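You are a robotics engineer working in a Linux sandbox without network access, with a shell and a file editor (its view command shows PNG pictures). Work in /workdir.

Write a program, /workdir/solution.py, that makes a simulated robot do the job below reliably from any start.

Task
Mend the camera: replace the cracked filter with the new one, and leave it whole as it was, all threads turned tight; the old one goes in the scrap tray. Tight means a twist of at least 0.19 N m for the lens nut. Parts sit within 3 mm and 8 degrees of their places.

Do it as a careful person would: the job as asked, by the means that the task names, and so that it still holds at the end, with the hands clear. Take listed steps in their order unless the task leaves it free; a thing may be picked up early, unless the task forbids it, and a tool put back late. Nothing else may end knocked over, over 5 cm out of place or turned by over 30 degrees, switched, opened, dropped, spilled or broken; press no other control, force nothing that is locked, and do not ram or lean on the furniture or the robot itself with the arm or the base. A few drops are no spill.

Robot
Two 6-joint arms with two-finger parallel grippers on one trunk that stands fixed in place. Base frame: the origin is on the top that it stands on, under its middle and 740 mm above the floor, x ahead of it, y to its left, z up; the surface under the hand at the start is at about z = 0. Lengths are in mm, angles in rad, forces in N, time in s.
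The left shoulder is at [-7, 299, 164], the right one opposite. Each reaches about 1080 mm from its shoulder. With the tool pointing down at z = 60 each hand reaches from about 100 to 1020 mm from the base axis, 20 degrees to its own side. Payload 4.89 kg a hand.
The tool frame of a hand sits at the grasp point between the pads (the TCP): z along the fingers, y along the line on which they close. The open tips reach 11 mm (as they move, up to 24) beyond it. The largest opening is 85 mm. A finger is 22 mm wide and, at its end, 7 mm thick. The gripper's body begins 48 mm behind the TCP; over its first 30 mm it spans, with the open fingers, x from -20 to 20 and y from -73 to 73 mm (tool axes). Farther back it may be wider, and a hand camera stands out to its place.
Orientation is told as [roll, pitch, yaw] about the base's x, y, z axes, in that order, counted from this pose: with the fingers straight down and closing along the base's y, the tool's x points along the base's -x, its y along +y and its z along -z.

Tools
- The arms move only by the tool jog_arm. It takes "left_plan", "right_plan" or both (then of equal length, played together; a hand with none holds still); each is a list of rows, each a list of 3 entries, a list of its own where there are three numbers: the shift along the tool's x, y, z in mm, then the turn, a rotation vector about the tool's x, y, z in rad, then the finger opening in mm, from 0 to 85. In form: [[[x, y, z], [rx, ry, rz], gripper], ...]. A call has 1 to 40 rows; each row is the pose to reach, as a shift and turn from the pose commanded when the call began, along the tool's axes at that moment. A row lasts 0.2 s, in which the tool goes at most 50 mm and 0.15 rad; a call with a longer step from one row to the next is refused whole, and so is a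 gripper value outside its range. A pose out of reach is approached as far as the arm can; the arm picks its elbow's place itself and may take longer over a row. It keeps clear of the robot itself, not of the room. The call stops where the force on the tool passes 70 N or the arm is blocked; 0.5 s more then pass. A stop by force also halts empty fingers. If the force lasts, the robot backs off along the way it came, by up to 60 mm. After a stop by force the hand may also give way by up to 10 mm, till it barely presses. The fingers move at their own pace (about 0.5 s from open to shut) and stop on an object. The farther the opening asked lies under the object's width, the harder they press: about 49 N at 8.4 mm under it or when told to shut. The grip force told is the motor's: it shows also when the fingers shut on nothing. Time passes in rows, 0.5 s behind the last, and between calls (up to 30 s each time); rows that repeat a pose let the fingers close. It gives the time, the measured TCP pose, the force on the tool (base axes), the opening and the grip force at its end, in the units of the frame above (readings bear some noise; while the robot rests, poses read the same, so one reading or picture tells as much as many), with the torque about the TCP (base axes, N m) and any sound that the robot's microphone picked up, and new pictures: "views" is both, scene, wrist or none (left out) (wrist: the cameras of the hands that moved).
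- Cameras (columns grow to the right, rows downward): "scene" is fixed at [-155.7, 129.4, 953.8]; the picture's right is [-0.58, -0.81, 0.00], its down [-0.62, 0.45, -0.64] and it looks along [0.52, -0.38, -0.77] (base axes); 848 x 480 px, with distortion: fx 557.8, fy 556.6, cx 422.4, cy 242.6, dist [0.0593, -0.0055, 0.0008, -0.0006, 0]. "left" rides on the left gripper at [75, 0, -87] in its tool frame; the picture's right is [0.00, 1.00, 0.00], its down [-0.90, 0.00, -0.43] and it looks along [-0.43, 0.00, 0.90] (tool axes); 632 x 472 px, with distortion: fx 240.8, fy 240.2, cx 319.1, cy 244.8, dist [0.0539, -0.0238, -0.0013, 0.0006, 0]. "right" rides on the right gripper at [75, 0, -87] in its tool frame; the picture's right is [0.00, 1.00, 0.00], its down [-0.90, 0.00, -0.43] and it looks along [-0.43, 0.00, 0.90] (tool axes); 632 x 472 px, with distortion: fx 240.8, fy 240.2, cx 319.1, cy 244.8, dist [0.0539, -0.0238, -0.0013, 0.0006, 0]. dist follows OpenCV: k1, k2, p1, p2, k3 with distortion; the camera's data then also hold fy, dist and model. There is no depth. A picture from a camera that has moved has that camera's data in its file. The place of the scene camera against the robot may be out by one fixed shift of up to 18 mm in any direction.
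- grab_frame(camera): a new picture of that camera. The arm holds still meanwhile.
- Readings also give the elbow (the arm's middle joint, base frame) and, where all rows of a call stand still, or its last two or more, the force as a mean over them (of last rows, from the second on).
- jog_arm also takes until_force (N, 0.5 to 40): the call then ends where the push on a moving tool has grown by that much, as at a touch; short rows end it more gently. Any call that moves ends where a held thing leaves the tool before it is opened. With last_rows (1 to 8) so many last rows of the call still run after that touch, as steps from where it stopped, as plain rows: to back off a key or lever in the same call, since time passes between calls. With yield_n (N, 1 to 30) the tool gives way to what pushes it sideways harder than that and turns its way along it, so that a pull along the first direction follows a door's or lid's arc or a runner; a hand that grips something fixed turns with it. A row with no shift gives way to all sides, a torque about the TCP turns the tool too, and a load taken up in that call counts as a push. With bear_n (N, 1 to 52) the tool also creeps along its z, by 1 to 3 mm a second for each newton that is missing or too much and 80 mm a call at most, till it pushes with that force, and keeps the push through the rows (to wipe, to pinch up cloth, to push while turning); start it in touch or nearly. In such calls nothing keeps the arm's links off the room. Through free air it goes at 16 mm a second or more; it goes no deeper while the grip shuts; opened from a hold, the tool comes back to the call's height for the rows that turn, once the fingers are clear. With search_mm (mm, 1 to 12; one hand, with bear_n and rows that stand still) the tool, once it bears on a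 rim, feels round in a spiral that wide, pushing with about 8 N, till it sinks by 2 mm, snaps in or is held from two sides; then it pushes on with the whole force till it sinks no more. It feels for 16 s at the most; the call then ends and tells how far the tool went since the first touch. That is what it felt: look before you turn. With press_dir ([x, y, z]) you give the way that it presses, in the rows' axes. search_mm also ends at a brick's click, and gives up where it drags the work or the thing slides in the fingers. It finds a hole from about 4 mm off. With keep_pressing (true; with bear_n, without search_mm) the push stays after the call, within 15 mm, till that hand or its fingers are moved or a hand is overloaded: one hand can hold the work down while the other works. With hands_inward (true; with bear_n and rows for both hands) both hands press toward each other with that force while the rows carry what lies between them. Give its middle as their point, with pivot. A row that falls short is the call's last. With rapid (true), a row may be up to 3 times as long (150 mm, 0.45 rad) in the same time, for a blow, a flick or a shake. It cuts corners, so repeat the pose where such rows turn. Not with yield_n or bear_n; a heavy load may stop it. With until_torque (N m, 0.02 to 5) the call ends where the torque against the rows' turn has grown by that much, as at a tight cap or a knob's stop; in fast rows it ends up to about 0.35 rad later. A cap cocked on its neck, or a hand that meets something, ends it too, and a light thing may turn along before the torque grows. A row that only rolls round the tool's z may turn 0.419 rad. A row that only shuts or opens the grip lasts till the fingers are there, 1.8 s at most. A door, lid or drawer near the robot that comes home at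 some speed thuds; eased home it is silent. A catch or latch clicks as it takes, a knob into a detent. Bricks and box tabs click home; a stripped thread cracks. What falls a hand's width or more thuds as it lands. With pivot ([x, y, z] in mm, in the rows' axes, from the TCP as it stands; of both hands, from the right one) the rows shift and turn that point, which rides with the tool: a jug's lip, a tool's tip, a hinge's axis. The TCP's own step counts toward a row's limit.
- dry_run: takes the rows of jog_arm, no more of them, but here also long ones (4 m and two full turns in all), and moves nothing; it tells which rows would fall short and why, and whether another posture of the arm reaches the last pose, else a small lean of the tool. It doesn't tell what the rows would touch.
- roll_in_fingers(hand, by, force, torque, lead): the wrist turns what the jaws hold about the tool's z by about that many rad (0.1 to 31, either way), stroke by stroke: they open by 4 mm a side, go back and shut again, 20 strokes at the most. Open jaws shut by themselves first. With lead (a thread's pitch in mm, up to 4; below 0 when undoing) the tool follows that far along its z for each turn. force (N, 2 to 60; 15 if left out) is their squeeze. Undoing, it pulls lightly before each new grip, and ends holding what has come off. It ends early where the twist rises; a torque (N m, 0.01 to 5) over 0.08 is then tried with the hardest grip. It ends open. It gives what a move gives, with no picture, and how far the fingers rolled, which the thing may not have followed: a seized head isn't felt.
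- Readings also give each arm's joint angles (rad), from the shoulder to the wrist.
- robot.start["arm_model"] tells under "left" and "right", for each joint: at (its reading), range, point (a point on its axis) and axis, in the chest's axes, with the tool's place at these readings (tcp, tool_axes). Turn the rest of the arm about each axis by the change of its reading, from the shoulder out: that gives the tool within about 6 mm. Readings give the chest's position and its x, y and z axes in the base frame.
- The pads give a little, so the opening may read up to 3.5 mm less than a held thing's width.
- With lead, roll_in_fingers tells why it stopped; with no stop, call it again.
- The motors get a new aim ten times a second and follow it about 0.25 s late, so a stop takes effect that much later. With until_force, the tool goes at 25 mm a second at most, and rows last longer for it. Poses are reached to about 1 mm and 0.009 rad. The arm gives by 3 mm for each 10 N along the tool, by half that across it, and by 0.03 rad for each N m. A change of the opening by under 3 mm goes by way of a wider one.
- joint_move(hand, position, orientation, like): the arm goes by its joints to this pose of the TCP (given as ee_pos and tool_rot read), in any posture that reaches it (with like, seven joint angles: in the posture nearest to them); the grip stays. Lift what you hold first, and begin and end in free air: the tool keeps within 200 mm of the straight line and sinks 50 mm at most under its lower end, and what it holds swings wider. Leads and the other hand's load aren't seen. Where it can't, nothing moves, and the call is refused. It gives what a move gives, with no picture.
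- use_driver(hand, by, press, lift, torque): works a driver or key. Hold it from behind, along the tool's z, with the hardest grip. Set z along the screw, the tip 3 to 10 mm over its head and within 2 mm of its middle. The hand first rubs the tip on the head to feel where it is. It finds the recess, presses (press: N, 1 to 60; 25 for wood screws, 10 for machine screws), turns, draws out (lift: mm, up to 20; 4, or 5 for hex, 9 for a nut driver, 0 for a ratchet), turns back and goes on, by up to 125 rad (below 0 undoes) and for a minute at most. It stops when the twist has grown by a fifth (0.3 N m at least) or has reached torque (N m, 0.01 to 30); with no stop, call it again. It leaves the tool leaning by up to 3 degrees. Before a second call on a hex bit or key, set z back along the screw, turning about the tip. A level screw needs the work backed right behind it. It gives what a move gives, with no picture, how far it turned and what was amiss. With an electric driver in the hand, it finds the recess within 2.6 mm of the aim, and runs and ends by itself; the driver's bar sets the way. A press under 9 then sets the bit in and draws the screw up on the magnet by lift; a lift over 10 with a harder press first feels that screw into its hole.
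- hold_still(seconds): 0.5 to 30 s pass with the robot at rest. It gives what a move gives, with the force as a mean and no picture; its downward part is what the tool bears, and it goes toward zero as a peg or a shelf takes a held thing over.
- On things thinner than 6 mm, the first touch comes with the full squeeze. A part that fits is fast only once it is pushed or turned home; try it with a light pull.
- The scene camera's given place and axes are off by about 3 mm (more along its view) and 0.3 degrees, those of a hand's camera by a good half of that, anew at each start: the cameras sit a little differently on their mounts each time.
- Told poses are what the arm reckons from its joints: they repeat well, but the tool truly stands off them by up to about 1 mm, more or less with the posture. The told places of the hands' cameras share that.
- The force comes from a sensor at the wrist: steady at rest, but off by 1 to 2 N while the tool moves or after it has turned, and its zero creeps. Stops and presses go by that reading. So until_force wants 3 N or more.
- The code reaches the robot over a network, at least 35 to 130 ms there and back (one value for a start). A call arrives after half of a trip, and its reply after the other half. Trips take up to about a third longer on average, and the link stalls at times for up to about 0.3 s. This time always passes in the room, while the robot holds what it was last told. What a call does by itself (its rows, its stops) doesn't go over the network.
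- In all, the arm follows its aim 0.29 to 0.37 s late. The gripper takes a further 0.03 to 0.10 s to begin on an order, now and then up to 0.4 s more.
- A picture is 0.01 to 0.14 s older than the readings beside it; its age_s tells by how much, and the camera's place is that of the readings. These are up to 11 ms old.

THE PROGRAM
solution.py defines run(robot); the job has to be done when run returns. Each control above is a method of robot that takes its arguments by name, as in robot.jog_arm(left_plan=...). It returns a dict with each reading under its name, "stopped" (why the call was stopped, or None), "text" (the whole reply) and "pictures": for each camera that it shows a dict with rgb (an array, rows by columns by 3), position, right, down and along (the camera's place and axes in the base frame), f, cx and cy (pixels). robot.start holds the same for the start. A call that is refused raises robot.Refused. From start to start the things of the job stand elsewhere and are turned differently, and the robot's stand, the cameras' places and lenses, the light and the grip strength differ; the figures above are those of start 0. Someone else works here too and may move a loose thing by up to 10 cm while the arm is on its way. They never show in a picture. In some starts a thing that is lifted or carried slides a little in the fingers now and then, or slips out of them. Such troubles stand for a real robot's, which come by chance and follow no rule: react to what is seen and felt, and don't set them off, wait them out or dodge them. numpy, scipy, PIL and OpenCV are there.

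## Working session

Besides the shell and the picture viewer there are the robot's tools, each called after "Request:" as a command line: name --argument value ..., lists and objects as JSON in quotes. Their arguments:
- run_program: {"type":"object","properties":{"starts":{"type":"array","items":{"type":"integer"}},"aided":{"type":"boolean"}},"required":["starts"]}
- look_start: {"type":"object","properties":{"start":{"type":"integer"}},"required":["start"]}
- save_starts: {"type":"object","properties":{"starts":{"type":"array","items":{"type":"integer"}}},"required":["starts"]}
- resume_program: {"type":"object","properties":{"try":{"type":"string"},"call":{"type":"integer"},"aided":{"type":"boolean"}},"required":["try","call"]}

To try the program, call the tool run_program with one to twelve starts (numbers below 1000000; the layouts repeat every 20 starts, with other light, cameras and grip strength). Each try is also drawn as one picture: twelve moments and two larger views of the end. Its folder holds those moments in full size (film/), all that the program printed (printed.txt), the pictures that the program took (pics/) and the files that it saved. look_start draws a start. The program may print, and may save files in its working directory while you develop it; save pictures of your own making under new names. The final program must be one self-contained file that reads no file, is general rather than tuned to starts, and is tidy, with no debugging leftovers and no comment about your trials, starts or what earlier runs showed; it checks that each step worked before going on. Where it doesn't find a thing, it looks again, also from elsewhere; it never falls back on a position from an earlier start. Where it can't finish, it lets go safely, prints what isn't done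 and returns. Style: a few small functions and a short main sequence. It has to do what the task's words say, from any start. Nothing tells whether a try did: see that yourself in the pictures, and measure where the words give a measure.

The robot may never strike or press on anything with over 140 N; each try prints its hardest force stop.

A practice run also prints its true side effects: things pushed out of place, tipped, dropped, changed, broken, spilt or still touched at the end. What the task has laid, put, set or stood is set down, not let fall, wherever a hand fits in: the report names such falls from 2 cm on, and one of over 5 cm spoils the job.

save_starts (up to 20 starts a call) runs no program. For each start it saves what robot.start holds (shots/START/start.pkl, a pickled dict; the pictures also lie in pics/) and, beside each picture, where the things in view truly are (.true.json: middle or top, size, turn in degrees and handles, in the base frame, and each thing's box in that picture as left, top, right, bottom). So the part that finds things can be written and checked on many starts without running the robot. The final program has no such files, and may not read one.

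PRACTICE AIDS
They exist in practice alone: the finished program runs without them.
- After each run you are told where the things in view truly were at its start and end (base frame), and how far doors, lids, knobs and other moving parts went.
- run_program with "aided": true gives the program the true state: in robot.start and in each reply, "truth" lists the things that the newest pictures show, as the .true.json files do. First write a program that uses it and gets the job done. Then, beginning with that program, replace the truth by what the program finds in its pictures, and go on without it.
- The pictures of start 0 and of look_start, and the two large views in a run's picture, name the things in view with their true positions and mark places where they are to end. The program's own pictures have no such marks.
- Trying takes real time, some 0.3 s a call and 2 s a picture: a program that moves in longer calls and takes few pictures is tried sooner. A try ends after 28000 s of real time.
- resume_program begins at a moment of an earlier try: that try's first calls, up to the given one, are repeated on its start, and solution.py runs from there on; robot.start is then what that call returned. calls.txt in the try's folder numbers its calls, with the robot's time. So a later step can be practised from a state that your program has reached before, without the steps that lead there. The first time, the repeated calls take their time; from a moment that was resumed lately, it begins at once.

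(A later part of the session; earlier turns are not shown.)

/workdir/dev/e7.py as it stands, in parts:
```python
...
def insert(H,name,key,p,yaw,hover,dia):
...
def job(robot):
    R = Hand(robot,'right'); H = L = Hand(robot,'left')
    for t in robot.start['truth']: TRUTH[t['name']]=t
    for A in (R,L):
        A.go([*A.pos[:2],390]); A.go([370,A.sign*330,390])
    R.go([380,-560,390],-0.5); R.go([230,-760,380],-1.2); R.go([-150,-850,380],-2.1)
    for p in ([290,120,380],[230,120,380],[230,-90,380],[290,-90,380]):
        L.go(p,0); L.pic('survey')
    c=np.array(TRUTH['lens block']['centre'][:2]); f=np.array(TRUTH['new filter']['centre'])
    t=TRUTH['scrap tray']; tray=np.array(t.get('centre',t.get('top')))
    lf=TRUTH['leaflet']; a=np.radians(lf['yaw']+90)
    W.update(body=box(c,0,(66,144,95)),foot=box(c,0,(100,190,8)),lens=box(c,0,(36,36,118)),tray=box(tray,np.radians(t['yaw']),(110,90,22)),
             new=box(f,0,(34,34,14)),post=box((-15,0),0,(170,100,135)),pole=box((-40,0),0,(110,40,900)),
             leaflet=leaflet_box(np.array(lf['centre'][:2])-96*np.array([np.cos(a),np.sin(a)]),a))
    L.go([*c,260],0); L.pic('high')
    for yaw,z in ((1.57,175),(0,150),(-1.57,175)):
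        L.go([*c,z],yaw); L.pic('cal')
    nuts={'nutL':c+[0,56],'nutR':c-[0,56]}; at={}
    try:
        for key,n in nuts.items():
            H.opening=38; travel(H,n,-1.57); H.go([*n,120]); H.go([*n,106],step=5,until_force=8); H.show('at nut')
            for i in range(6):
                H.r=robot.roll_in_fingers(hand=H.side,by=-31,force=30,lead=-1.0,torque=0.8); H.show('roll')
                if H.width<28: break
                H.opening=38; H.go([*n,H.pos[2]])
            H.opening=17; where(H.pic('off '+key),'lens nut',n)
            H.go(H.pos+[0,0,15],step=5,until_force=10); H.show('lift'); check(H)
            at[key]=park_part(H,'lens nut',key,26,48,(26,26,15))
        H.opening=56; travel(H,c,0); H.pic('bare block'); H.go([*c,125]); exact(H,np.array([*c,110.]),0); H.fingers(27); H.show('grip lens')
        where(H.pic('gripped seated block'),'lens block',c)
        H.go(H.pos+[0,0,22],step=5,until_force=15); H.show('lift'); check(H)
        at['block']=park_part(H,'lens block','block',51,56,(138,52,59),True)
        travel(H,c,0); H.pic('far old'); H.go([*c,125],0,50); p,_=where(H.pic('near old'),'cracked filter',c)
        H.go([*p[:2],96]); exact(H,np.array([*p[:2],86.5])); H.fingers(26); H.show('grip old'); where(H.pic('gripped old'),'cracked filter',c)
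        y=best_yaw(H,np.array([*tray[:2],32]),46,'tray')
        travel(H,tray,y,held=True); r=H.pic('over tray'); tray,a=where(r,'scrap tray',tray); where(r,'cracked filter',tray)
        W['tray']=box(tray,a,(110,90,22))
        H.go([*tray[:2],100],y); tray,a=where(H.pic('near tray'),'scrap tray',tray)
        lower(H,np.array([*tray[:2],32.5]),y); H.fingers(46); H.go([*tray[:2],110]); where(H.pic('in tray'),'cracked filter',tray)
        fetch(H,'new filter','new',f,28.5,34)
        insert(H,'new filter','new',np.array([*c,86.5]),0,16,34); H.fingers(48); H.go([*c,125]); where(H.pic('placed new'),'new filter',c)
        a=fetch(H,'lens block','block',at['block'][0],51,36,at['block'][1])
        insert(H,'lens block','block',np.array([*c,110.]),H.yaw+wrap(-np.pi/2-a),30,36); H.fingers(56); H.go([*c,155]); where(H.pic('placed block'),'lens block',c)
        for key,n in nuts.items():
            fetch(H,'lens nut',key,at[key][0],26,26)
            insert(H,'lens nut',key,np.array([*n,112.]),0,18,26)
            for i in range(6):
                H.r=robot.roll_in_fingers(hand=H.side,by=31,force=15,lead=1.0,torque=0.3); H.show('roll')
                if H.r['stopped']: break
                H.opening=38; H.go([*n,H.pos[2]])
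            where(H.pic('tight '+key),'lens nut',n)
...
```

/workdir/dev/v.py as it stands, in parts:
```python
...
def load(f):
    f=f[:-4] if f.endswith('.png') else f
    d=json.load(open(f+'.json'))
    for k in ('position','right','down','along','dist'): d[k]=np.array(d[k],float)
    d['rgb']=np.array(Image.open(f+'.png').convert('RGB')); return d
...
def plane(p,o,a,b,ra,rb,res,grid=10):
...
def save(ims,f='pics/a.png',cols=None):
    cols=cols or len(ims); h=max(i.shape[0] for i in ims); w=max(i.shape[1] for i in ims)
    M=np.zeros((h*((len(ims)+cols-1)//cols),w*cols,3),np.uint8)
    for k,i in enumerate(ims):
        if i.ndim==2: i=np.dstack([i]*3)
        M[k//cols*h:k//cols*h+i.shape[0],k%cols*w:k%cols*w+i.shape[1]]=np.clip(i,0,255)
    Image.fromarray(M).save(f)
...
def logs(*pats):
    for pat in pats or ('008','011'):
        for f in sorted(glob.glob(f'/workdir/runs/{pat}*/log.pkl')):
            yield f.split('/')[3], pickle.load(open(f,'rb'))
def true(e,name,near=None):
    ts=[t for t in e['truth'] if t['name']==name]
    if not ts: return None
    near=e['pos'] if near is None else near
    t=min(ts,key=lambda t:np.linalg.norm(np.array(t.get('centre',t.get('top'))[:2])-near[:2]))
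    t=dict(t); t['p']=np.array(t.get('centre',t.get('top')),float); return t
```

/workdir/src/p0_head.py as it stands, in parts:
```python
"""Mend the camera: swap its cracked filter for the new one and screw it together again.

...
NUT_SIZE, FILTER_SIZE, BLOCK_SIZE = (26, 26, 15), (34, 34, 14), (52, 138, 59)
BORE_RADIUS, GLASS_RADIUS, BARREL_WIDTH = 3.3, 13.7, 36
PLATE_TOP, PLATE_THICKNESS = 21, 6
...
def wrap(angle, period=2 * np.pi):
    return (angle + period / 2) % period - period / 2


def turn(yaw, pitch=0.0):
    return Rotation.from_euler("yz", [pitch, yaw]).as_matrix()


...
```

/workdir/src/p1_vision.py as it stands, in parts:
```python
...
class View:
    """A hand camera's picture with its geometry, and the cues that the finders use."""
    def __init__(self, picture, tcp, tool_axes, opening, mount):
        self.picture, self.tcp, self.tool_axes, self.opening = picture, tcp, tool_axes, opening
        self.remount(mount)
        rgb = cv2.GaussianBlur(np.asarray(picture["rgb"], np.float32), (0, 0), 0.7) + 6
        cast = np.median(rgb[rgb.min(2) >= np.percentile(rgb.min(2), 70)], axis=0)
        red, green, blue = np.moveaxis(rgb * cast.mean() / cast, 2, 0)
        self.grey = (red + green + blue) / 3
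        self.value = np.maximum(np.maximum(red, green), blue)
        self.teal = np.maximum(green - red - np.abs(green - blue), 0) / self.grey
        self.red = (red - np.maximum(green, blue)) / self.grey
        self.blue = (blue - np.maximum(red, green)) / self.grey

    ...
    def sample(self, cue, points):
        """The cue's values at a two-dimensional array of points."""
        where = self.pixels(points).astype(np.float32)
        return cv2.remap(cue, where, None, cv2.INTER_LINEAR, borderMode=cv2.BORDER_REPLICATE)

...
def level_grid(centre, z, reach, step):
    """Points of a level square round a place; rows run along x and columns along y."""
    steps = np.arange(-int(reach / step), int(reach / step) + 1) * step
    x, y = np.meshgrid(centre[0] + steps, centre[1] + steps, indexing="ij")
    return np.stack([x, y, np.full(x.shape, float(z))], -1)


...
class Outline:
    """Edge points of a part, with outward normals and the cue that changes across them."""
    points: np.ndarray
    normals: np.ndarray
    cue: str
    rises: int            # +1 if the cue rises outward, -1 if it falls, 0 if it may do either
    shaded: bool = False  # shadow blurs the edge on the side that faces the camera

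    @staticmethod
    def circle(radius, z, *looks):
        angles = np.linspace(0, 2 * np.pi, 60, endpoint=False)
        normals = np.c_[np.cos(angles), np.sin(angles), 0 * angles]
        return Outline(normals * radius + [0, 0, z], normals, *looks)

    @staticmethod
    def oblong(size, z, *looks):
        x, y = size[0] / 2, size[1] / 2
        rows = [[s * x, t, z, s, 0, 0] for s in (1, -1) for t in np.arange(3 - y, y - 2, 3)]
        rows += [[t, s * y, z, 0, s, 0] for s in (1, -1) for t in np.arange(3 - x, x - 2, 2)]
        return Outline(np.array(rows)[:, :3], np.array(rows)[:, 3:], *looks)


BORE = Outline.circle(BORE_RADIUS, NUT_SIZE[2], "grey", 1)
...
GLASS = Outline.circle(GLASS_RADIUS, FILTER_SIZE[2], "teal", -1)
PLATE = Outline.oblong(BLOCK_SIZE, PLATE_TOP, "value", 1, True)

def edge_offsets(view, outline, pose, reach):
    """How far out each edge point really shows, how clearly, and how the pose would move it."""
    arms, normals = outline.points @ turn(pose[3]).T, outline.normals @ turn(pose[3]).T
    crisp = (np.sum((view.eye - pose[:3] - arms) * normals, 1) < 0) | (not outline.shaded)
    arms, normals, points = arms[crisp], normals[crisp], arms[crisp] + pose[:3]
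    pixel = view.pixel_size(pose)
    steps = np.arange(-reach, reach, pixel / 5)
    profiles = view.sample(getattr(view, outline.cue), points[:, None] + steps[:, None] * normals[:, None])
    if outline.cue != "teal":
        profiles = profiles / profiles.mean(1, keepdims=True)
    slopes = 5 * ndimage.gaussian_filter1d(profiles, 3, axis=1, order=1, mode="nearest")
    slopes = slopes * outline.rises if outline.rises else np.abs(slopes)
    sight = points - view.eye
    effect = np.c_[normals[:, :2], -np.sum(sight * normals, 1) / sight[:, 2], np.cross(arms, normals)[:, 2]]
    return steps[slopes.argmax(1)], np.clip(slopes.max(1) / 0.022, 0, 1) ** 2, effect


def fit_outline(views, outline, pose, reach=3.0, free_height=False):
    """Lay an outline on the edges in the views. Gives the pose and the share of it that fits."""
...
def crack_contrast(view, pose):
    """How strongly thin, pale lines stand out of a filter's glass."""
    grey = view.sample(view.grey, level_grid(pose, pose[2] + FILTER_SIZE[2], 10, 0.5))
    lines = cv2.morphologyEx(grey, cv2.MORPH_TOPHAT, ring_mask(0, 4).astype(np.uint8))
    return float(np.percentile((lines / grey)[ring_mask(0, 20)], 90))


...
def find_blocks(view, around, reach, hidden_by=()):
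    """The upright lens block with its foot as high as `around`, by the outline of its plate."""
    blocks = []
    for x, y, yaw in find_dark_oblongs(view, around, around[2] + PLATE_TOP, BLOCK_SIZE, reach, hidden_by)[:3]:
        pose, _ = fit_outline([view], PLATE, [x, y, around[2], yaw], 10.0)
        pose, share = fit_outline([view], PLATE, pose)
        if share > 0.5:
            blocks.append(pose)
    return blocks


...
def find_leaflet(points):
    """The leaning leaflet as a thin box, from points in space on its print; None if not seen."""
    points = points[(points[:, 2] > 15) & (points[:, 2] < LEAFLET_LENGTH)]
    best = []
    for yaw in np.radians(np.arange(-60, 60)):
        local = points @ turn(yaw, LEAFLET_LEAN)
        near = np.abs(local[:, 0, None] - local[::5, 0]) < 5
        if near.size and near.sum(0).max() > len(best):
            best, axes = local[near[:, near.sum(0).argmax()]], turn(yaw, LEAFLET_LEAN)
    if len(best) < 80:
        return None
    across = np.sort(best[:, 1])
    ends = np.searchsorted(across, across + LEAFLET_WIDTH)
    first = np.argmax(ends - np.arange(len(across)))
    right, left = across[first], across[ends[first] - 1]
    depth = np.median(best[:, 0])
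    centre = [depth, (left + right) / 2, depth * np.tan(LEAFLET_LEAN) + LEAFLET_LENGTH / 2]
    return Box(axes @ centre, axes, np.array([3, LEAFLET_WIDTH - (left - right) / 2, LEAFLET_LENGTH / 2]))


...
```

```bash
cd /workdir && sed -i 's/    if len(best) < 80:/    print(len(points), len(best), end=" ")\n    if len(best) < 10:/' src/p1_vision.py && python3 dev/t1.py; python3 dev/t2.py; cat > dev/s1.py <<'E'
import sys; sys.path.insert(0,'dev')
from v import *
for n,L in logs('011_start16'):
    save([cv2.resize(e['pic']['rgb'],None,fx=.7,fy=.7) for e in L[:4]],cols=4)
E
python3 dev/s1.py
```

```text
592 355 start1 [ 0.4 -0.2 -0.   0.1] [ 75.1  -0.6 -89.1] 6 0.37
303 138 start10 [ 0.3 -0.7  0.1  0. ] [ 75.9   0.6 -84.6] 6 0.37
432 226 start15 [-0.1  0.4 -0.   0.2] [ 75.7   0.2 -88.5] 6 0.2
506 281 start2 [ 0.1  0.2  0.  -0.2] [ 74.1   0.6 -86.8] 5 0.25
437 225 start3 [ 0.2 -0.2  0.1 -0.2] [ 73.6   2.4 -84.6] 6 0.38
470 267 start5 [ 0.1 -0.2 -0.  -0.2] [ 75.    0.5 -88.4] 6 0.3
335 125 start11 [ 0.4 -0.7  0.1 -0.1] [ 74.4   1.1 -83.8] 6 0.25
301 111 start12 [-0.1 -0.7 -0.1 -0.2] [ 75.6  -0.2 -90.9] 6 0.25
306 172 start13 [ 0.1 -0.1  0.1  0.3] [ 74.4   0.3 -85.3] 6 0.51
630 371 start14 [-0.4  0.1  0.1 -0. ] [ 74.3   0.  -85.4] 6 0.24
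237 72 start16 [ 0.5 -0.   0.  -0.1] [ 75.    0.6 -86.8] 6 0.23
481 276 start17 [ 0.   0.1 -0.  -0. ] [ 76.3   0.4 -89.6] 6 0.32
482 286 start22 [-0.6  0.7 -0.  -0. ] [ 75.    0.3 -88.5] 6 0.25
322 190 start4 [-0.1 -0.2 -0.   0. ] [ 73.1  -0.  -89.4] 6 0.36
280 137 start6 [ 0.2 -0.2 -0.   0.1] [ 75.    0.3 -89.4] 6 0.31
262 137 start7 [ 0.2 -0.2  0.   0.1] [ 75.6   2.  -87.5] 6 0.5
428 203 start8 [ 0.4 -0.3 -0.1 -0.1] [ 72.4  -1.2 -88.9] 6 0.25
257 119 start9 [ 0.1 -0.2 -0.  -0. ] [ 75.5  -0.7 -89. ] 6 0.28
2.234865665435791
1 [ 0.2  0.2] [ 0.3  0.1] [ 0.4  0.1] [-0.2 -0.2] [-0.3  0.2] [-0.1  0.4] [-0.6  0.3  0.3] [-0.4  0.3  0.2] [ 1.7  0.6  0.4] [-0.7 -0.6  0.2]
10 [ 0.1 -0.3] [-0.5 -0.5] [-0.2 -0.4] [-0. -0.] [-0.1 -0. ] [-0.4 -0.2] [-0.1 -0.3  0.3] [ 0.3 -0.4  0.3] [ 2.1  0.1 -1.5] [-0.3 -0.5 -0. ]
15 [-0.1  0.4] [ 0.2  0.5] [ 0.2  0.2] [ 0.3 -0.1] [-0.1  0.1] [ 0.4  0.2] [ 0.5  0.7  0.6] [ 0.2  0.5  0.6] [ 0.7  0.   0.9] [ 0.5 -0.4 -0.2]
3 [ 0.   0.3] [-0.1  0. ] [-0.   0.2] [-0.1 -0.5] [-0.  -0.1] [ 0.1  0.1] [-0.8  0.4 -0.2] [-0.7 -0.1 -0.2] [ 0.1 -0.  -0.1] [ 0.2 -0.2 -0.5]
5 [-0.1  0.2] [-0.5 -0.1] [ 0.   0.1] [ 0.4  0.3] None None [-0.   0.1 -0.2] [-0.2  0.2 -0.2] [-0.   0.   0.1] [ 0.3 -0.5  0.1]
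11 [ 0.1 -0.2] [-0.1 -0.4] [-0.2 -0.2] [ 0.5  0. ] [-0.5 -0.1] [-0.1 -0.5] [-0.2 -0.5 -0. ] [-0.2 -0.7 -0.2] [-1.   0.3 -0.2] [-0.8  0.5 -0.4]
12 [-0.3 -0.1] [ 0.4 -0.3] [ 0.3 -0.1] [ 0.6 -0.4] [ 0.3  0. ] [ 0.1  0.5] [ 0.  -0.3  0.1] [ 0.  -0.4  0.1] [ 0.4 -0.3  0.2] [-0.  -0.3  0.1]
14 [ 0.   0.2] [ 0.1  0.2] [ 0.1  0.3] [ 0.4 -0.2] [ 0.3  0. ] [ 0.2 -0.4] [-0.1 -0.1  0.4] [-0.  -0.2  0.5] [ 0.2 -0.1  0.6] [ 0.1  0.   0.6]
16 [ 0.2  0.1] [-0.3  0. ] [ 0.3  0.2] [-0.2 -0.5] [-0.2  0.2] [-0.   0.2] [-0.5  0.5 -0. ] [-0.5  0.9 -0.1] [ 0.2  0.1  0.1] [ 0.  -0.2 -0.2]
17 [ 0.2  0. ] [-0.2 -0.1] [-0.3 -0.2] [-0.2 -0.2] [-0.2  0. ] [ 0.2 -0.1] [-0.2 -0.6  0.5] [ 0.1 -0.2  0.5] [ 1.1  2.1  0.5] [-0.2 -0.4 -0.5]
22 [-0.2  0.2] [-0.1  0.2] [ 0.2  0.1] [-0.1 -0.3] [-0.   0.1] [ 0.1  0.1] [-0.2 -1.1  0. ] [-0.3 -1.3  0.1] [ 1.7  0.2  1.1] [-0.  -0.3  0. ]
4 [-0.1  0.2] [-0.5  0.1] [-0.4  0. ] [ 0.3 -0.1] [ 0.1 -0. ] [ 0.1 -0. ] [ 0.4 -0.3 -0.3] [ 0.4 -0.5 -0.4] [ 0.7 -0.1 -0.2] [ 0.1 -0.3  0.3]
6 [-0.   0.3] [-0.2 -0. ] [ 0.3  0.2] [-0.  -0.4] [ 0.1  0.2] [ 0.3  0.1] [ 0.1 -0.4  0.6] [ 0.3 -0.4  0.6] [ 0.5  0.1 -0.3] [-0.2 -0.8 -0. ]
7 [-0.1  0.4] [-0.2  0.3] [ 0.6  0.4] [ 0.5  0.1] [-0.2  0.3] [ 0.1  0.3] [-0.5 -0.4  0.1] [-0.4 -0.6  0.1] [-0.4  0.1  0.3] [ 0.4 -0.1  0.2]
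8 [-0.2  0. ] [-0.1  0. ] [-0.6 -0.1] [ 0.5  0.4] [-0.2  0.3] [ 0.1  0.6] [-1.   0.1  0.4] [-0.9  0.4  0.4] [ 0.1  0.3  0.8] [ 0.   0.5 -0.1]
9 [-0.1  0.1] [ 0.1  0.2] [-0.6 -0.2] [ 0.3  0.2] [ 0.1 -0. ] [ 0.2  0.1] [-0.2 -0.1 -0. ] [-0.  -0.4 -0.1] [-0.2  0.2 -0. ] [-0.6  0.4  0. ]
```

View /workdir/pics/a.png

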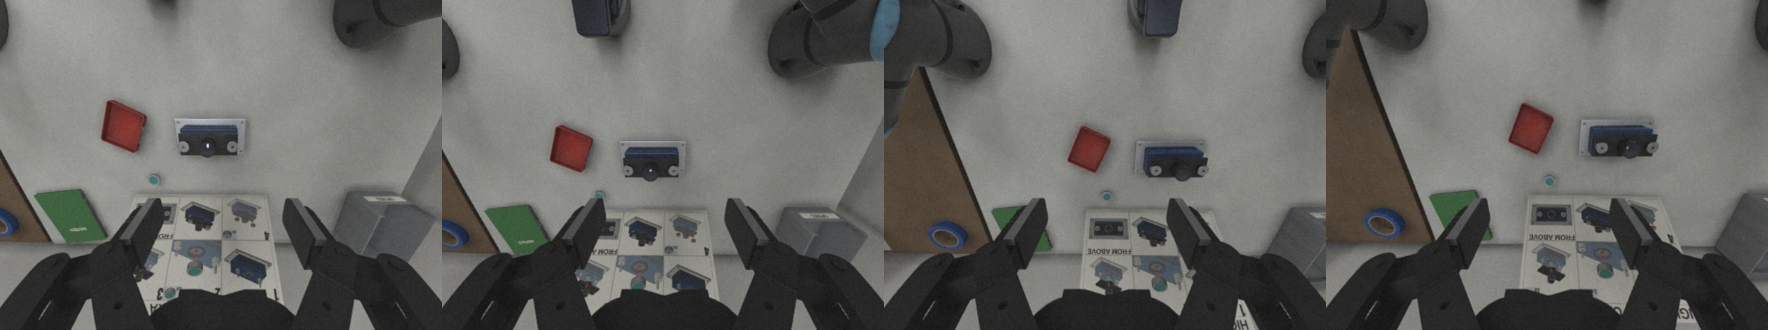

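```bash
cd /workdir && cat > dev/s1.py <<'E'
import sys; sys.path.insert(0,'dev')
from v import *
exec(open('src/p0_head.py').read()+open('src/p1_vision.py').read())
M=pickle.load(open('dev/mounts.pkl','rb'))
ims=[]
for n,L in logs('008_start1','011_start17','011_start22'):
    if n.endswith('15'): continue
    T={e['tag']:e for e in L}; e=T['gripped block']; v=View(e['pic'],e['pos'],e['axes'],e['width'],M[n][1])
    g=level_grid((0,0),21,85,0.4)[90:-90]@turn(e['yaw']).T+e['pos']*[1,1,0]
    ims.append(v.sample(v.value,g)*2)
for n,L in logs('008_start5'):
    T={e['tag']:e for e in L}
    for tag,z in (('near old',72),('near new',14)):
        e=T[tag]; v=View(e['pic'],e['pos'],e['axes'],e['width'],M[n][1])
        g=level_grid(e['pos'],z,40,0.33); ims+=[v.sample(v.teal,g)*600, v.sample(e['pic']['rgb'],g)]
        print(fit_outline([v],GLASS,[*e['pos'][:2],z-14,0]))
save(ims,cols=4)
E
python3 dev/s1.py
```

```text
(array([1.79640719e+02, 3.46456045e+01, 5.80000000e+01, 1.65745461e-14]), 0.38333332538604736)
(array([ 8.07512437e+01, -6.91563477e+01, -1.39271305e-08,  2.11693410e-14]), 0.2666666805744171)
```

View /workdir/pics/a.png

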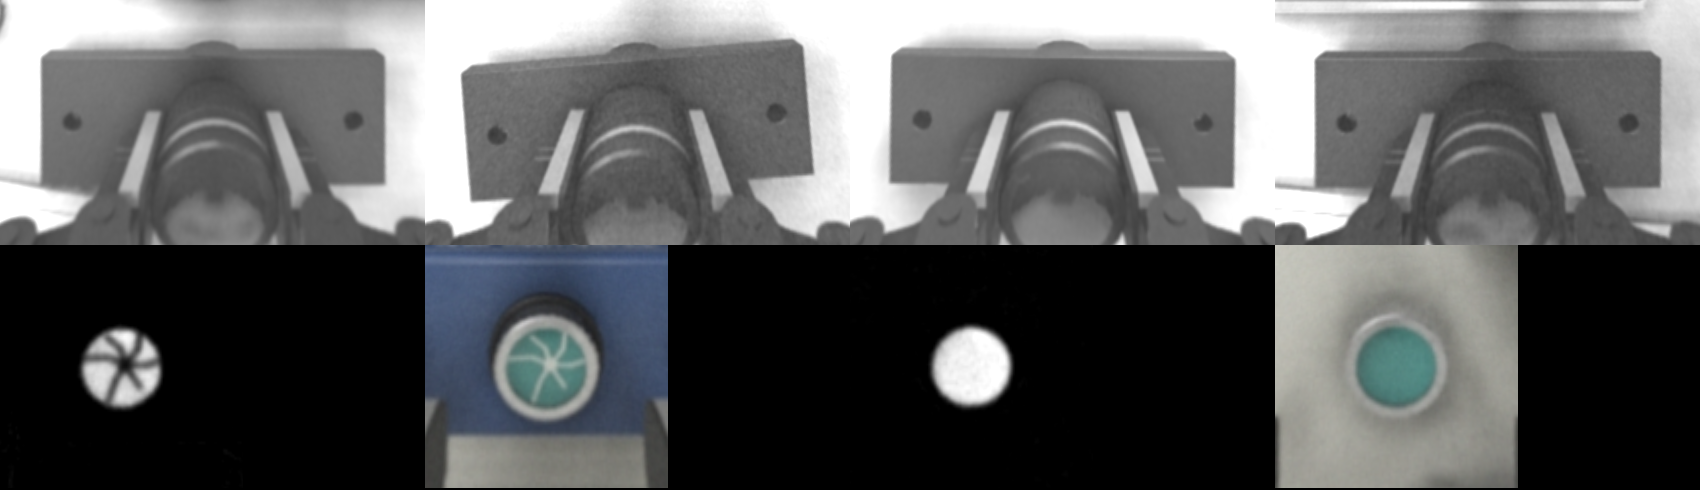

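```bash
cd /workdir && python3 - <<'E'
s=open('src/p1_vision.py').read()
s=s.replace('''    print(len(points), len(best), end=" ")
    if len(best) < 10:''','''    if len(best) < 60:''')
s=s.replace('''    shaded: bool = False  # shadow blurs the edge on the side that faces the camera
''','''    wall: float = 0.0     # the edge shows this much lower on the side that faces the camera
''').replace('"value", 1, True)','"value", 1, PLATE_THICKNESS)')
s=s.replace('''    crisp = (np.sum((view.eye - pose[:3] - arms) * normals, 1) < 0) | (not outline.shaded)
    arms, normals, points = arms[crisp], normals[crisp], arms[crisp] + pose[:3]
''','''    points = arms + pose[:3]
    points[:, 2] -= outline.wall * (np.sum((view.eye - points) * normals, 1) > 0)
''')
s=s.replace("np.abs(green - blue), 0) / self.grey","np.abs(green - blue), 0) / cast.mean()")
open('src/p1_vision.py','w').write(s)
E
cat > dev/t2.py <<'E'
import sys,time; sys.path.insert(0,'dev')
from v import *
exec(open('src/p0_head.py').read()+open('src/p1_vision.py').read())
np.set_printoptions(precision=2,suppress=True,linewidth=220,sign=' ')
M=pickle.load(open('dev/mounts.pkl','rb'))
from collections import defaultdict
R=defaultdict(list)
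for n,L in logs():
    cam,m=M[n]; T={e['tag']:e for e in L}
    if 'end' not in T: continue
    for tag,name,F,O,z in (('near nutL','lens nut',find_nuts,BORE,0),('far nutR','lens nut',find_nuts,BORE,0),('gripped nutR','lens nut',None,BORE,0),('near old','cracked filter',find_filters,GLASS,58),('far old','cracked filter',find_filters,GLASS,58),('in tray','cracked filter',find_filters,GLASS,4),('far new','new filter',find_filters,GLASS,0),('near new','new filter',find_filters,GLASS,0),('gripped new','new filter',None,GLASS,0),('near block','lens block',find_blocks,PLATE,0),('far block','lens block',find_blocks,PLATE,0),('gripped block','lens block',None,PLATE,0),('placed block','lens block',None,PLATE,59),('gripped seated block','lens block',None,PLATE,59)):
        e=T[tag]; tt=true(e,name); t=tt['p']; v=View(e['pic'],e['pos'],e['axes'],e['width'],m); ty=np.radians(tt['yaw']+90)
        f=F(v,np.array([*t[:2],z]),30) if F else [fit_outline([v],O,[t[0]+1.5,t[1]-1,z,ty+0.02],3.)[0]]
        if not f: print('miss',n,tag); continue
        p,s=fit_outline([v],O,f[0],1.)
        R[tag].append(np.r_[(p[:3]-t)[:2],np.degrees(wrap(p[3]-ty,np.pi))*(O is PLATE),s,np.median(edge_offsets(v,O,p,1.5)[0]),crack_contrast(v,p) if O is GLASS else 0,len(f)])
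for k,a in R.items(): a=np.array(a); print(f'{k:20s}',a.min(0),a.max(0))
E
python3 dev/t2.py
```

```text
near nutL            [-0.68 -1.08 -0.    1.   -0.33  0.    1.  ] [ 0.91  0.42 -0.    1.   -0.02  0.    2.  ]
far nutR             [-0.95 -1.42  0.    0.92 -0.44  0.    1.  ] [ 0.75  0.79  0.    1.   -0.04  0.    1.  ]
gripped nutR         [-0.11 -1.04  0.    1.   -0.15  0.    1.  ] [ 1.09  0.95  0.    1.    0.    0.    1.  ]
near old             [-0.88 -0.61 -0.    0.53 -0.58  0.16  1.  ] [ 0.92  0.88 -0.    0.78 -0.37  0.24  1.  ]
far old              [-0.35 -1.02 -0.    0.53 -0.53  0.15  1.  ] [ 0.55  0.59 -0.    0.98 -0.34  0.24  1.  ]
in tray              [-0.79 -1.49  0.    0.63 -0.48  0.15  1.  ] [ 0.45  0.46  0.    0.98 -0.45  0.25  1.  ]
far new              [-0.83 -2.19 -0.    0.48 -0.66  0.    1.  ] [ 0.99  0.39 -0.    1.   -0.43  0.01  1.  ]
near new             [-0.64 -1.04 -0.    0.5  -0.62  0.    1.  ] [ 0.72  0.77 -0.    0.95 -0.34  0.02  1.  ]
gripped new          [-0.28 -1.17  0.    0.58 -0.52  0.01  1.  ] [ 1.08  2.37  0.    0.93 -0.23  0.04  1.  ]
near block           [-0.84 -1.19 -0.43  0.64 -0.17  0.    1.  ] [ 0.4   4.05  0.65  0.88  0.15  0.    1.  ]
far block            [-0.87 -1.51 -0.4   0.68 -0.25  0.    1.  ] [ 0.64  0.86  0.62  0.9  -0.    0.    2.  ]
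gripped block        [-0.89 -0.9  -0.32  0.53 -0.22  0.    1.  ] [ 0.5   0.94  0.85  0.77  0.22  0.    1.  ]
placed block         [-0.49 -1.14 -0.2   0.52 -0.2   0.    1.  ] [ 3.22  0.38  1.46  0.67 -0.    0.    1.  ]
gripped seated block [ 2.09 -1.08  0.09  0.53 -0.2   0.    1.  ] [ 3.92  0.84  1.83  0.75  0.24  0.    1.  ]
```

```bash
cd /workdir && python3 - <<'E'
s=open('src/p1_vision.py').read()
s=s.replace('''    wall: float = 0.0     # the edge shows this much lower on the side that faces the camera
''','''    far_side_only: bool = False
''').replace('"value", 1, PLATE_THICKNESS)','"value", 1, True)')
s=s.replace('''    points = arms + pose[:3]
    points[:, 2] -= outline.wall * (np.sum((view.eye - points) * normals, 1) > 0)
''','''    used = (np.sum((view.eye - pose[:3] - arms) * normals, 1) < 0) | (not outline.far_side_only)
    arms, normals, points = arms[used], normals[used], arms[used] + pose[:3]
''')
s=s.replace("for t in np.arange(3 - y, y - 2, 3)]","for t in np.arange(2 - y, y - 1) if abs(t) > y - 18]")
open('src/p1_vision.py','w').write(s)
E
sed -i 's/3.3, 13.7, 36/3.2, 13.3, 36/' src/p0_head.py; python3 dev/t2.py
```

```text
near nutL            [-0.66 -1.08 -0.    1.   -0.18  0.    1.  ] [ 0.91  0.42 -0.    1.    0.09  0.    2.  ]
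far nutR             [-0.93 -1.42  0.    1.   -0.24  0.    1.  ] [ 0.71  0.8   0.    1.   -0.01  0.    1.  ]
gripped nutR         [-0.11 -1.05  0.    1.   -0.04  0.    1.  ] [ 1.08  0.96  0.    1.    0.12  0.    1.  ]
near old             [-0.66 -0.93  0.    0.92 -0.35  0.17  1.  ] [ 0.41  0.71  0.    1.   -0.09  0.25  1.  ]
far old              [-0.83 -1.   -0.    0.98 -0.33  0.15  1.  ] [ 0.56  0.55 -0.    1.   -0.03  0.25  1.  ]
in tray              [-0.8  -1.35  0.    1.   -0.29  0.15  1.  ] [ 0.41  0.54  0.    1.   -0.1   0.25  1.  ]
far new              [-0.77 -1.04 -0.    0.9  -0.35  0.    1.  ] [ 1.    0.44 -0.    1.   -0.04  0.01  1.  ]
near new             [-0.45 -1.13 -0.    0.92 -0.33  0.    1.  ] [ 0.82  0.81 -0.    1.   -0.05  0.02  1.  ]
gripped new          [-0.57 -0.96  0.    0.68 -0.23  0.01  1.  ] [ 0.95  2.    0.    1.    0.12  0.05  1.  ]
near block           [-0.79 -1.2  -0.29  0.86 -0.2   0.    1.  ] [ 0.4   1.1   0.67  1.    0.01  0.    2.  ]
far block            [-1.04 -1.42 -0.45  1.   -0.23  0.    1.  ] [ 0.56  1.04  0.64  1.   -0.    0.    2.  ]
gripped block        [-0.8  -0.92 -0.33  0.86 -0.35  0.    1.  ] [ 0.97  0.9   1.14  1.    0.22  0.    1.  ]
placed block         [-0.53 -1.18 -0.51  0.82 -0.17  0.    1.  ] [ 0.59  0.41  0.65  1.    0.12  0.    1.  ]
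gripped seated block [-0.33 -1.07 -0.19  0.88 -0.21  0.    1.  ] [ 0.29  0.85  0.42  1.    0.3   0.    1.  ]
```

```bash
cd /workdir && cat > dev/s1.py <<'E'
import sys; sys.path.insert(0,'dev')
from v import *
for n,L in logs('011_start13'):
    ims=[e['pic']['rgb'] for e in L[-3:]]
    for e in L[-3:]:
        print(e['tag'],e['pos'],e['yaw'],[(t['centre'],t['tilt'],t['yaw']) for t in e['truth'] if t['name']=='lens nut'])
    for e in L[-2:]:
        t=[t for t in e['truth'] if t['name']=='lens nut' and t['tilt']>20]
        if t: ims.append(plane(e['pic'],np.array(t[0]['centre'])+[0,0,7.5],[0,1,0],[1,0,0],(-25,25),(-25,25),0.15,5))
    save(ims,cols=3)
E
python3 dev/s1.py; grep -n -B4 -A3 LOST runs/011_start13/trace.txt | cut -c1-200
```

```text
gripped nutL [130.  120.2  26.1] -0.0020000000000000018 [([130.0, 120.0, 8.0], 1, -166.0), ([140.0, -170.0, 8.0], 0, -180.0)]
lost [130.2 120.5 155. ] -0.0020000000000000018 [([124.0, 14.0, 8.0], 180, 159.0), ([140.0, -170.0, 8.0], 0, -180.0)]
lost [130.2 120.  200.1] -0.0019999999999998908 [([124.0, 14.0, 8.0], 180, 159.0), ([140.0, -170.0, 8.0], 0, -180.0)]
93-   T lens nut [130.0, 120.0, 8.0] -166.0 0
94-grip l t 507.5 p [130.0, 120.2, 26.1] r [0.005, -0.005, -0.002] F [0.9, -0.6, 0.5] Tz 0.0 w 24.8 g 33.1 stop 
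95-   T lens nut [130.0, 120.0, 8.0] -166.0 1
96-travel l t 509.1 p [130.2, 120.5, 155.0] r [0.002, 0.005, -0.002] F [0.8, -1.0, -0.8] Tz -0.01 w 17.3 g 0.0 stop 
97:LOST l t 509.1 p [130.2, 120.5, 155.0] r [0.002, 0.005, -0.002] F [0.8, -1.0, -0.8] Tz -0.01 w 17.3 g 0.0 stop 
98-time_s: 509.1
99-left_ee_pos: [130.2, 120.5, 155.0]
100-left_tool_rot: [0.002, 0.005, -0.002]
```

View /workdir/pics/a.png

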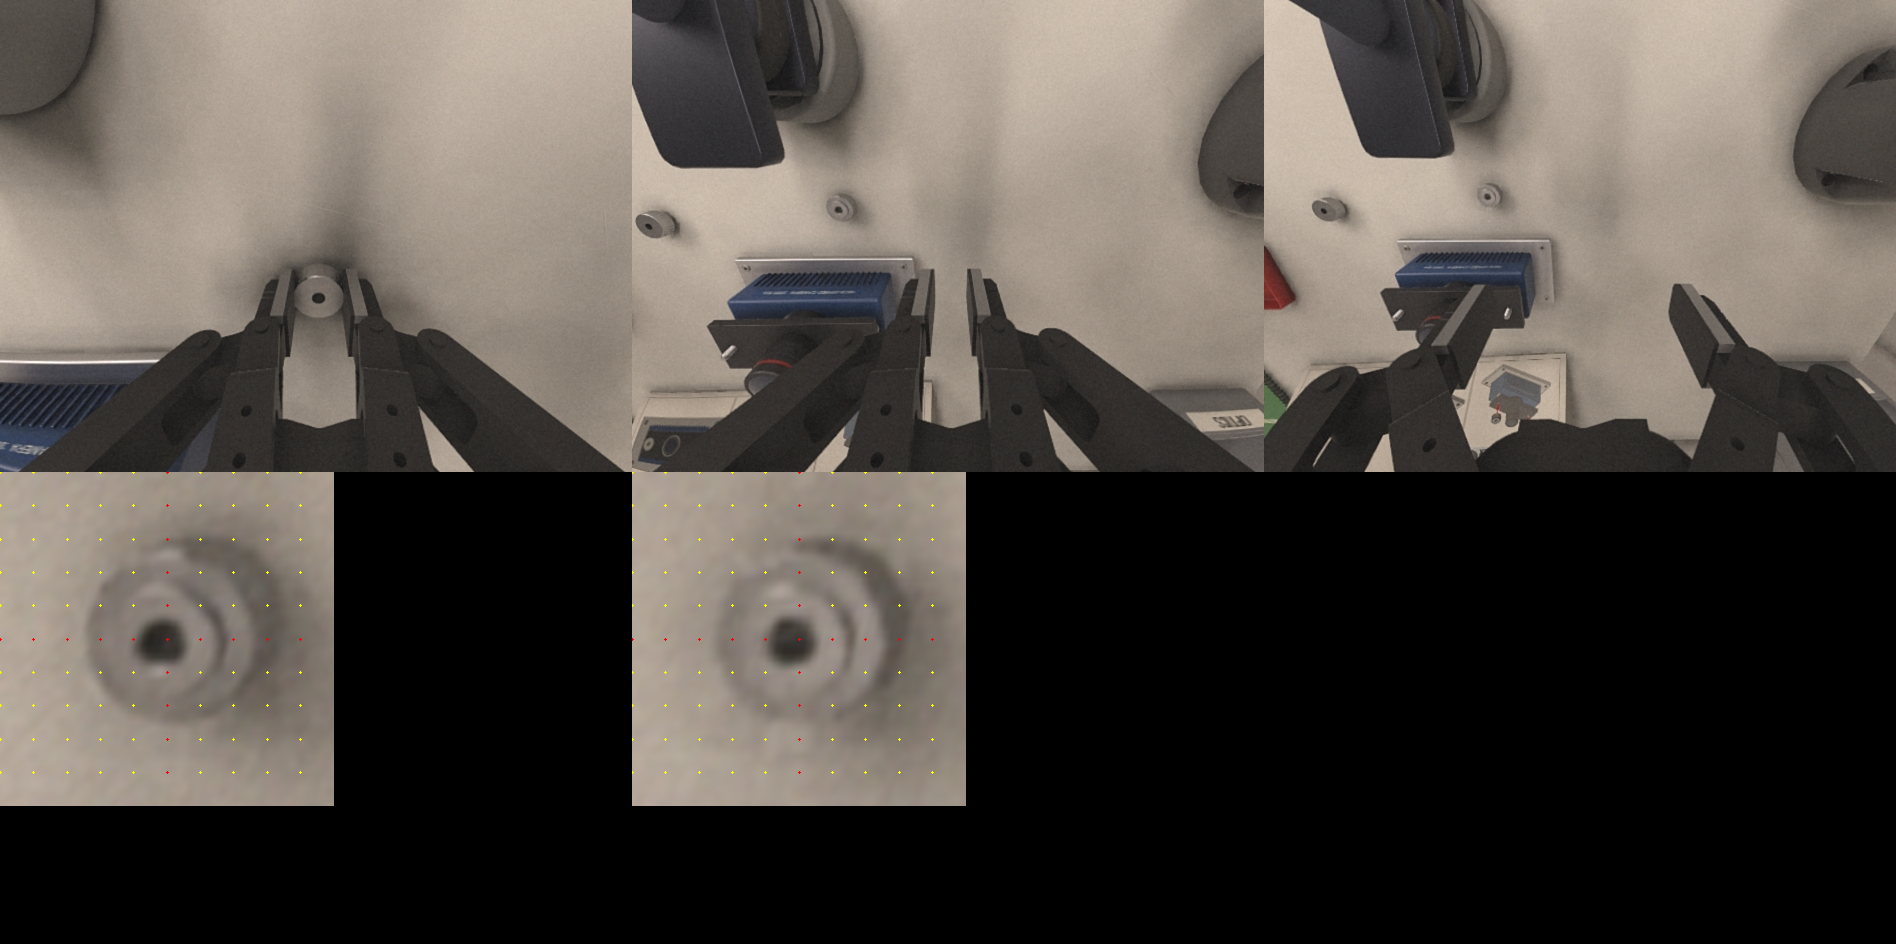

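```bash
cd /workdir && python3 - <<'E'
import json,glob,numpy as np
for s in range(20):
    T={}
    for f in glob.glob(f'shots/{s}/pics/*.true.json'):
        d=json.load(open(f)); d=d if isinstance(d,list) else d.get('things',d)
        for t in d: T[t['name']]=t.get('centre',t.get('top'))
    c=T.get('lens block')
    print(s,c and c[:2], c and round(np.hypot(c[0]-60,c[1]+56-420)), (T.get('new filter') or [0])[:2], (T.get('scrap tray') or [0])[:2], (T.get('leaflet') or [0])[:2])
E
grep -A1 "^roll" runs/011_start4/trace.txt | cut -c1-230 | sed -n '1,7p;15,21p'; grep "^touch" runs/011_start4/trace.txt | cut -c1-110
```

```text
0 [280.0, -65.0] 482 [175.0, -89.0] [280.0, -385.0] [545.0, -15.0]
1 [130.0, 135.0] 239 [100.0, -39.0] [142.0, -142.0] [372.0, 39.0]
2 [130.0, -65.0] 435 [0] [143.0, -258.0] [375.0, 53.0]
3 [230.0, -65.0] 461 [322.0, -238.0] [165.0, -291.0] [449.0, 26.0]
4 [180.0, 85.0] 304 [291.0, -77.0] [146.0, -212.0] [432.0, 186.0]
5 [180.0, 35.0] 350 [81.0, -69.0] [156.0, -194.0] [379.0, 134.0]
6 [280.0, 85.0] 355 [225.0, -70.0] [316.0, -189.0] [506.0, 189.0]
7 [330.0, 135.0] 354 [219.0, 15.0] [310.0, -150.0] [588.0, 167.0]
8 [180.0, 85.0] 304 [150.0, -75.0] [180.0, -235.0] [412.0, 128.0]
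9 [280.0, -15.0] 438 [395.0, -190.0] [280.0, -335.0] [562.0, -108.0]
10 [280.0, 85.0] 355 [378.0, 103.0] [280.0, -235.0] [540.0, 69.0]
11 [280.0, 85.0] 355 [168.0, 31.0] [285.0, -168.0] [551.0, -41.0]
12 [230.0, -15.0] 415 [82.0, -193.0] [278.0, -176.0] [497.0, -109.0]
13 [230.0, -15.0] 415 [280.0, -229.0] [230.0, -335.0] [489.0, -114.0]
14 [130.0, -15.0] 385 [165.0, -186.0] [46.0, -178.0] [351.0, -27.0]
15 [230.0, 35.0] 370 [310.0, -164.0] [170.0, -247.0] [392.0, 165.0]
16 [330.0, 85.0] 388 [461.0, -91.0] [305.0, -141.0] [615.0, 48.0]
17 [130.0, 35.0] 336 [59.0, -208.0] [170.0, -137.0] [394.0, -67.0]
18 [330.0, 35.0] 426 [383.0, -97.0] [343.0, -258.0] [586.0, 65.0]
19 [130.0, 35.0] 336 [230.0, -12.0] [45.0, -236.0] [395.0, -66.0]
roll l t 104.4 p [179.7, 141.0, 108.4] r [-0.009, -0.005, 1.922] F [-1.5, -13.8, -0.9] Tz -0.04 w 38.4 g 0.0 stop 
      fingers rolled: -16.057 | strokes: 6
roll l t 167.7 p [179.8, 141.2, 110.2] r [0.002, 0.0, 1.911] F [-0.9, -13.7, -0.8] Tz -0.09 w 38.4 g 0.0 stop 
      fingers rolled: -12.566 | strokes: 5
roll l t 214.3 p [179.7, 140.6, 117.1] r [-0.007, -0.003, 1.904] F [-1.2, -12.8, -0.7] Tz -0.07 w 25.5 g 43.2 stop it has come off its thread and is still held
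      fingers rolled: -9.425 | strokes: 4
--
roll l t 575.0 p [179.8, 140.9, 110.0] r [0.016, 0.003, 2.967] F [1.6, 9.1, 0.0] Tz 0.03 w 38.4 g 0.0 stop 
      fingers rolled: 19.024 | strokes: 7
roll l t 639.0 p [179.6, 140.9, 108.9] r [-0.002, 0.0, 2.976] F [1.5, 9.2, -0.1] Tz 0.02 w 38.4 g 0.0 stop 
      fingers rolled: 15.708 | strokes: 6
roll l t 673.6 p [179.9, 140.7, 109.1] r [0.004, 0.002, -0.794] F [0.5, 3.8, 0.5] Tz 0.01 w 38.1 g 0.1 stop the twist at the wrist rose to the torque asked for
      fingers rolled: 3.508 | strokes: 4
--
touch l t 224.5 p [270.4, 239.5, 25.6] r [-0.002, 0.0, 0.0] F [-0.2, 0.2, 0.7] Tz -0.02 w 25.5 g 43.2 stop sto
touch l t 416.5 p [179.6, -90.1, 26.3] r [0.004, 0.002, 1.046] F [-0.3, -1.0, 0.7] Tz 0.0 w 25.5 g 42.9 stop s
touch l t 434.0 p [290.3, 39.6, 51.7] r [0.0, 0.004, 0.0] F [-0.3, 0.0, -2.2] Tz 0.0 w 36.0 g 42.3 stop stoppe
touch l t 451.9 p [145.6, -212.2, 32.9] r [0.0, -0.002, 0.002] F [-0.8, -0.7, 0.3] Tz 0.01 w 34.0 g 42.0 stop 
touch l t 475.0 p [179.7, 84.9, 87.0] r [0.004, 0.004, -0.004] F [0.8, 0.6, 1.8] Tz 0.01 w 33.7 g 41.2 stop st
touch l t 495.5 p [179.5, 84.6, 110.9] r [-0.002, 0.002, -0.019] F [-0.4, 0.7, -2.5] Tz 0.01 w 36.0 g 42.2 sto
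touch l t 512.2 p [180.0, 140.9, 112.4] r [-0.003, 0.002, -0.003] F [0.8, -0.4, 0.0] Tz -0.01 w 25.5 g 41.5 st
touch l t 701.8 p [179.6, 29.0, 112.2] r [0.002, 0.0, -0.004] F [-0.2, -0.4, 1.6] Tz 0.0 w 25.5 g 42.3 stop st
```

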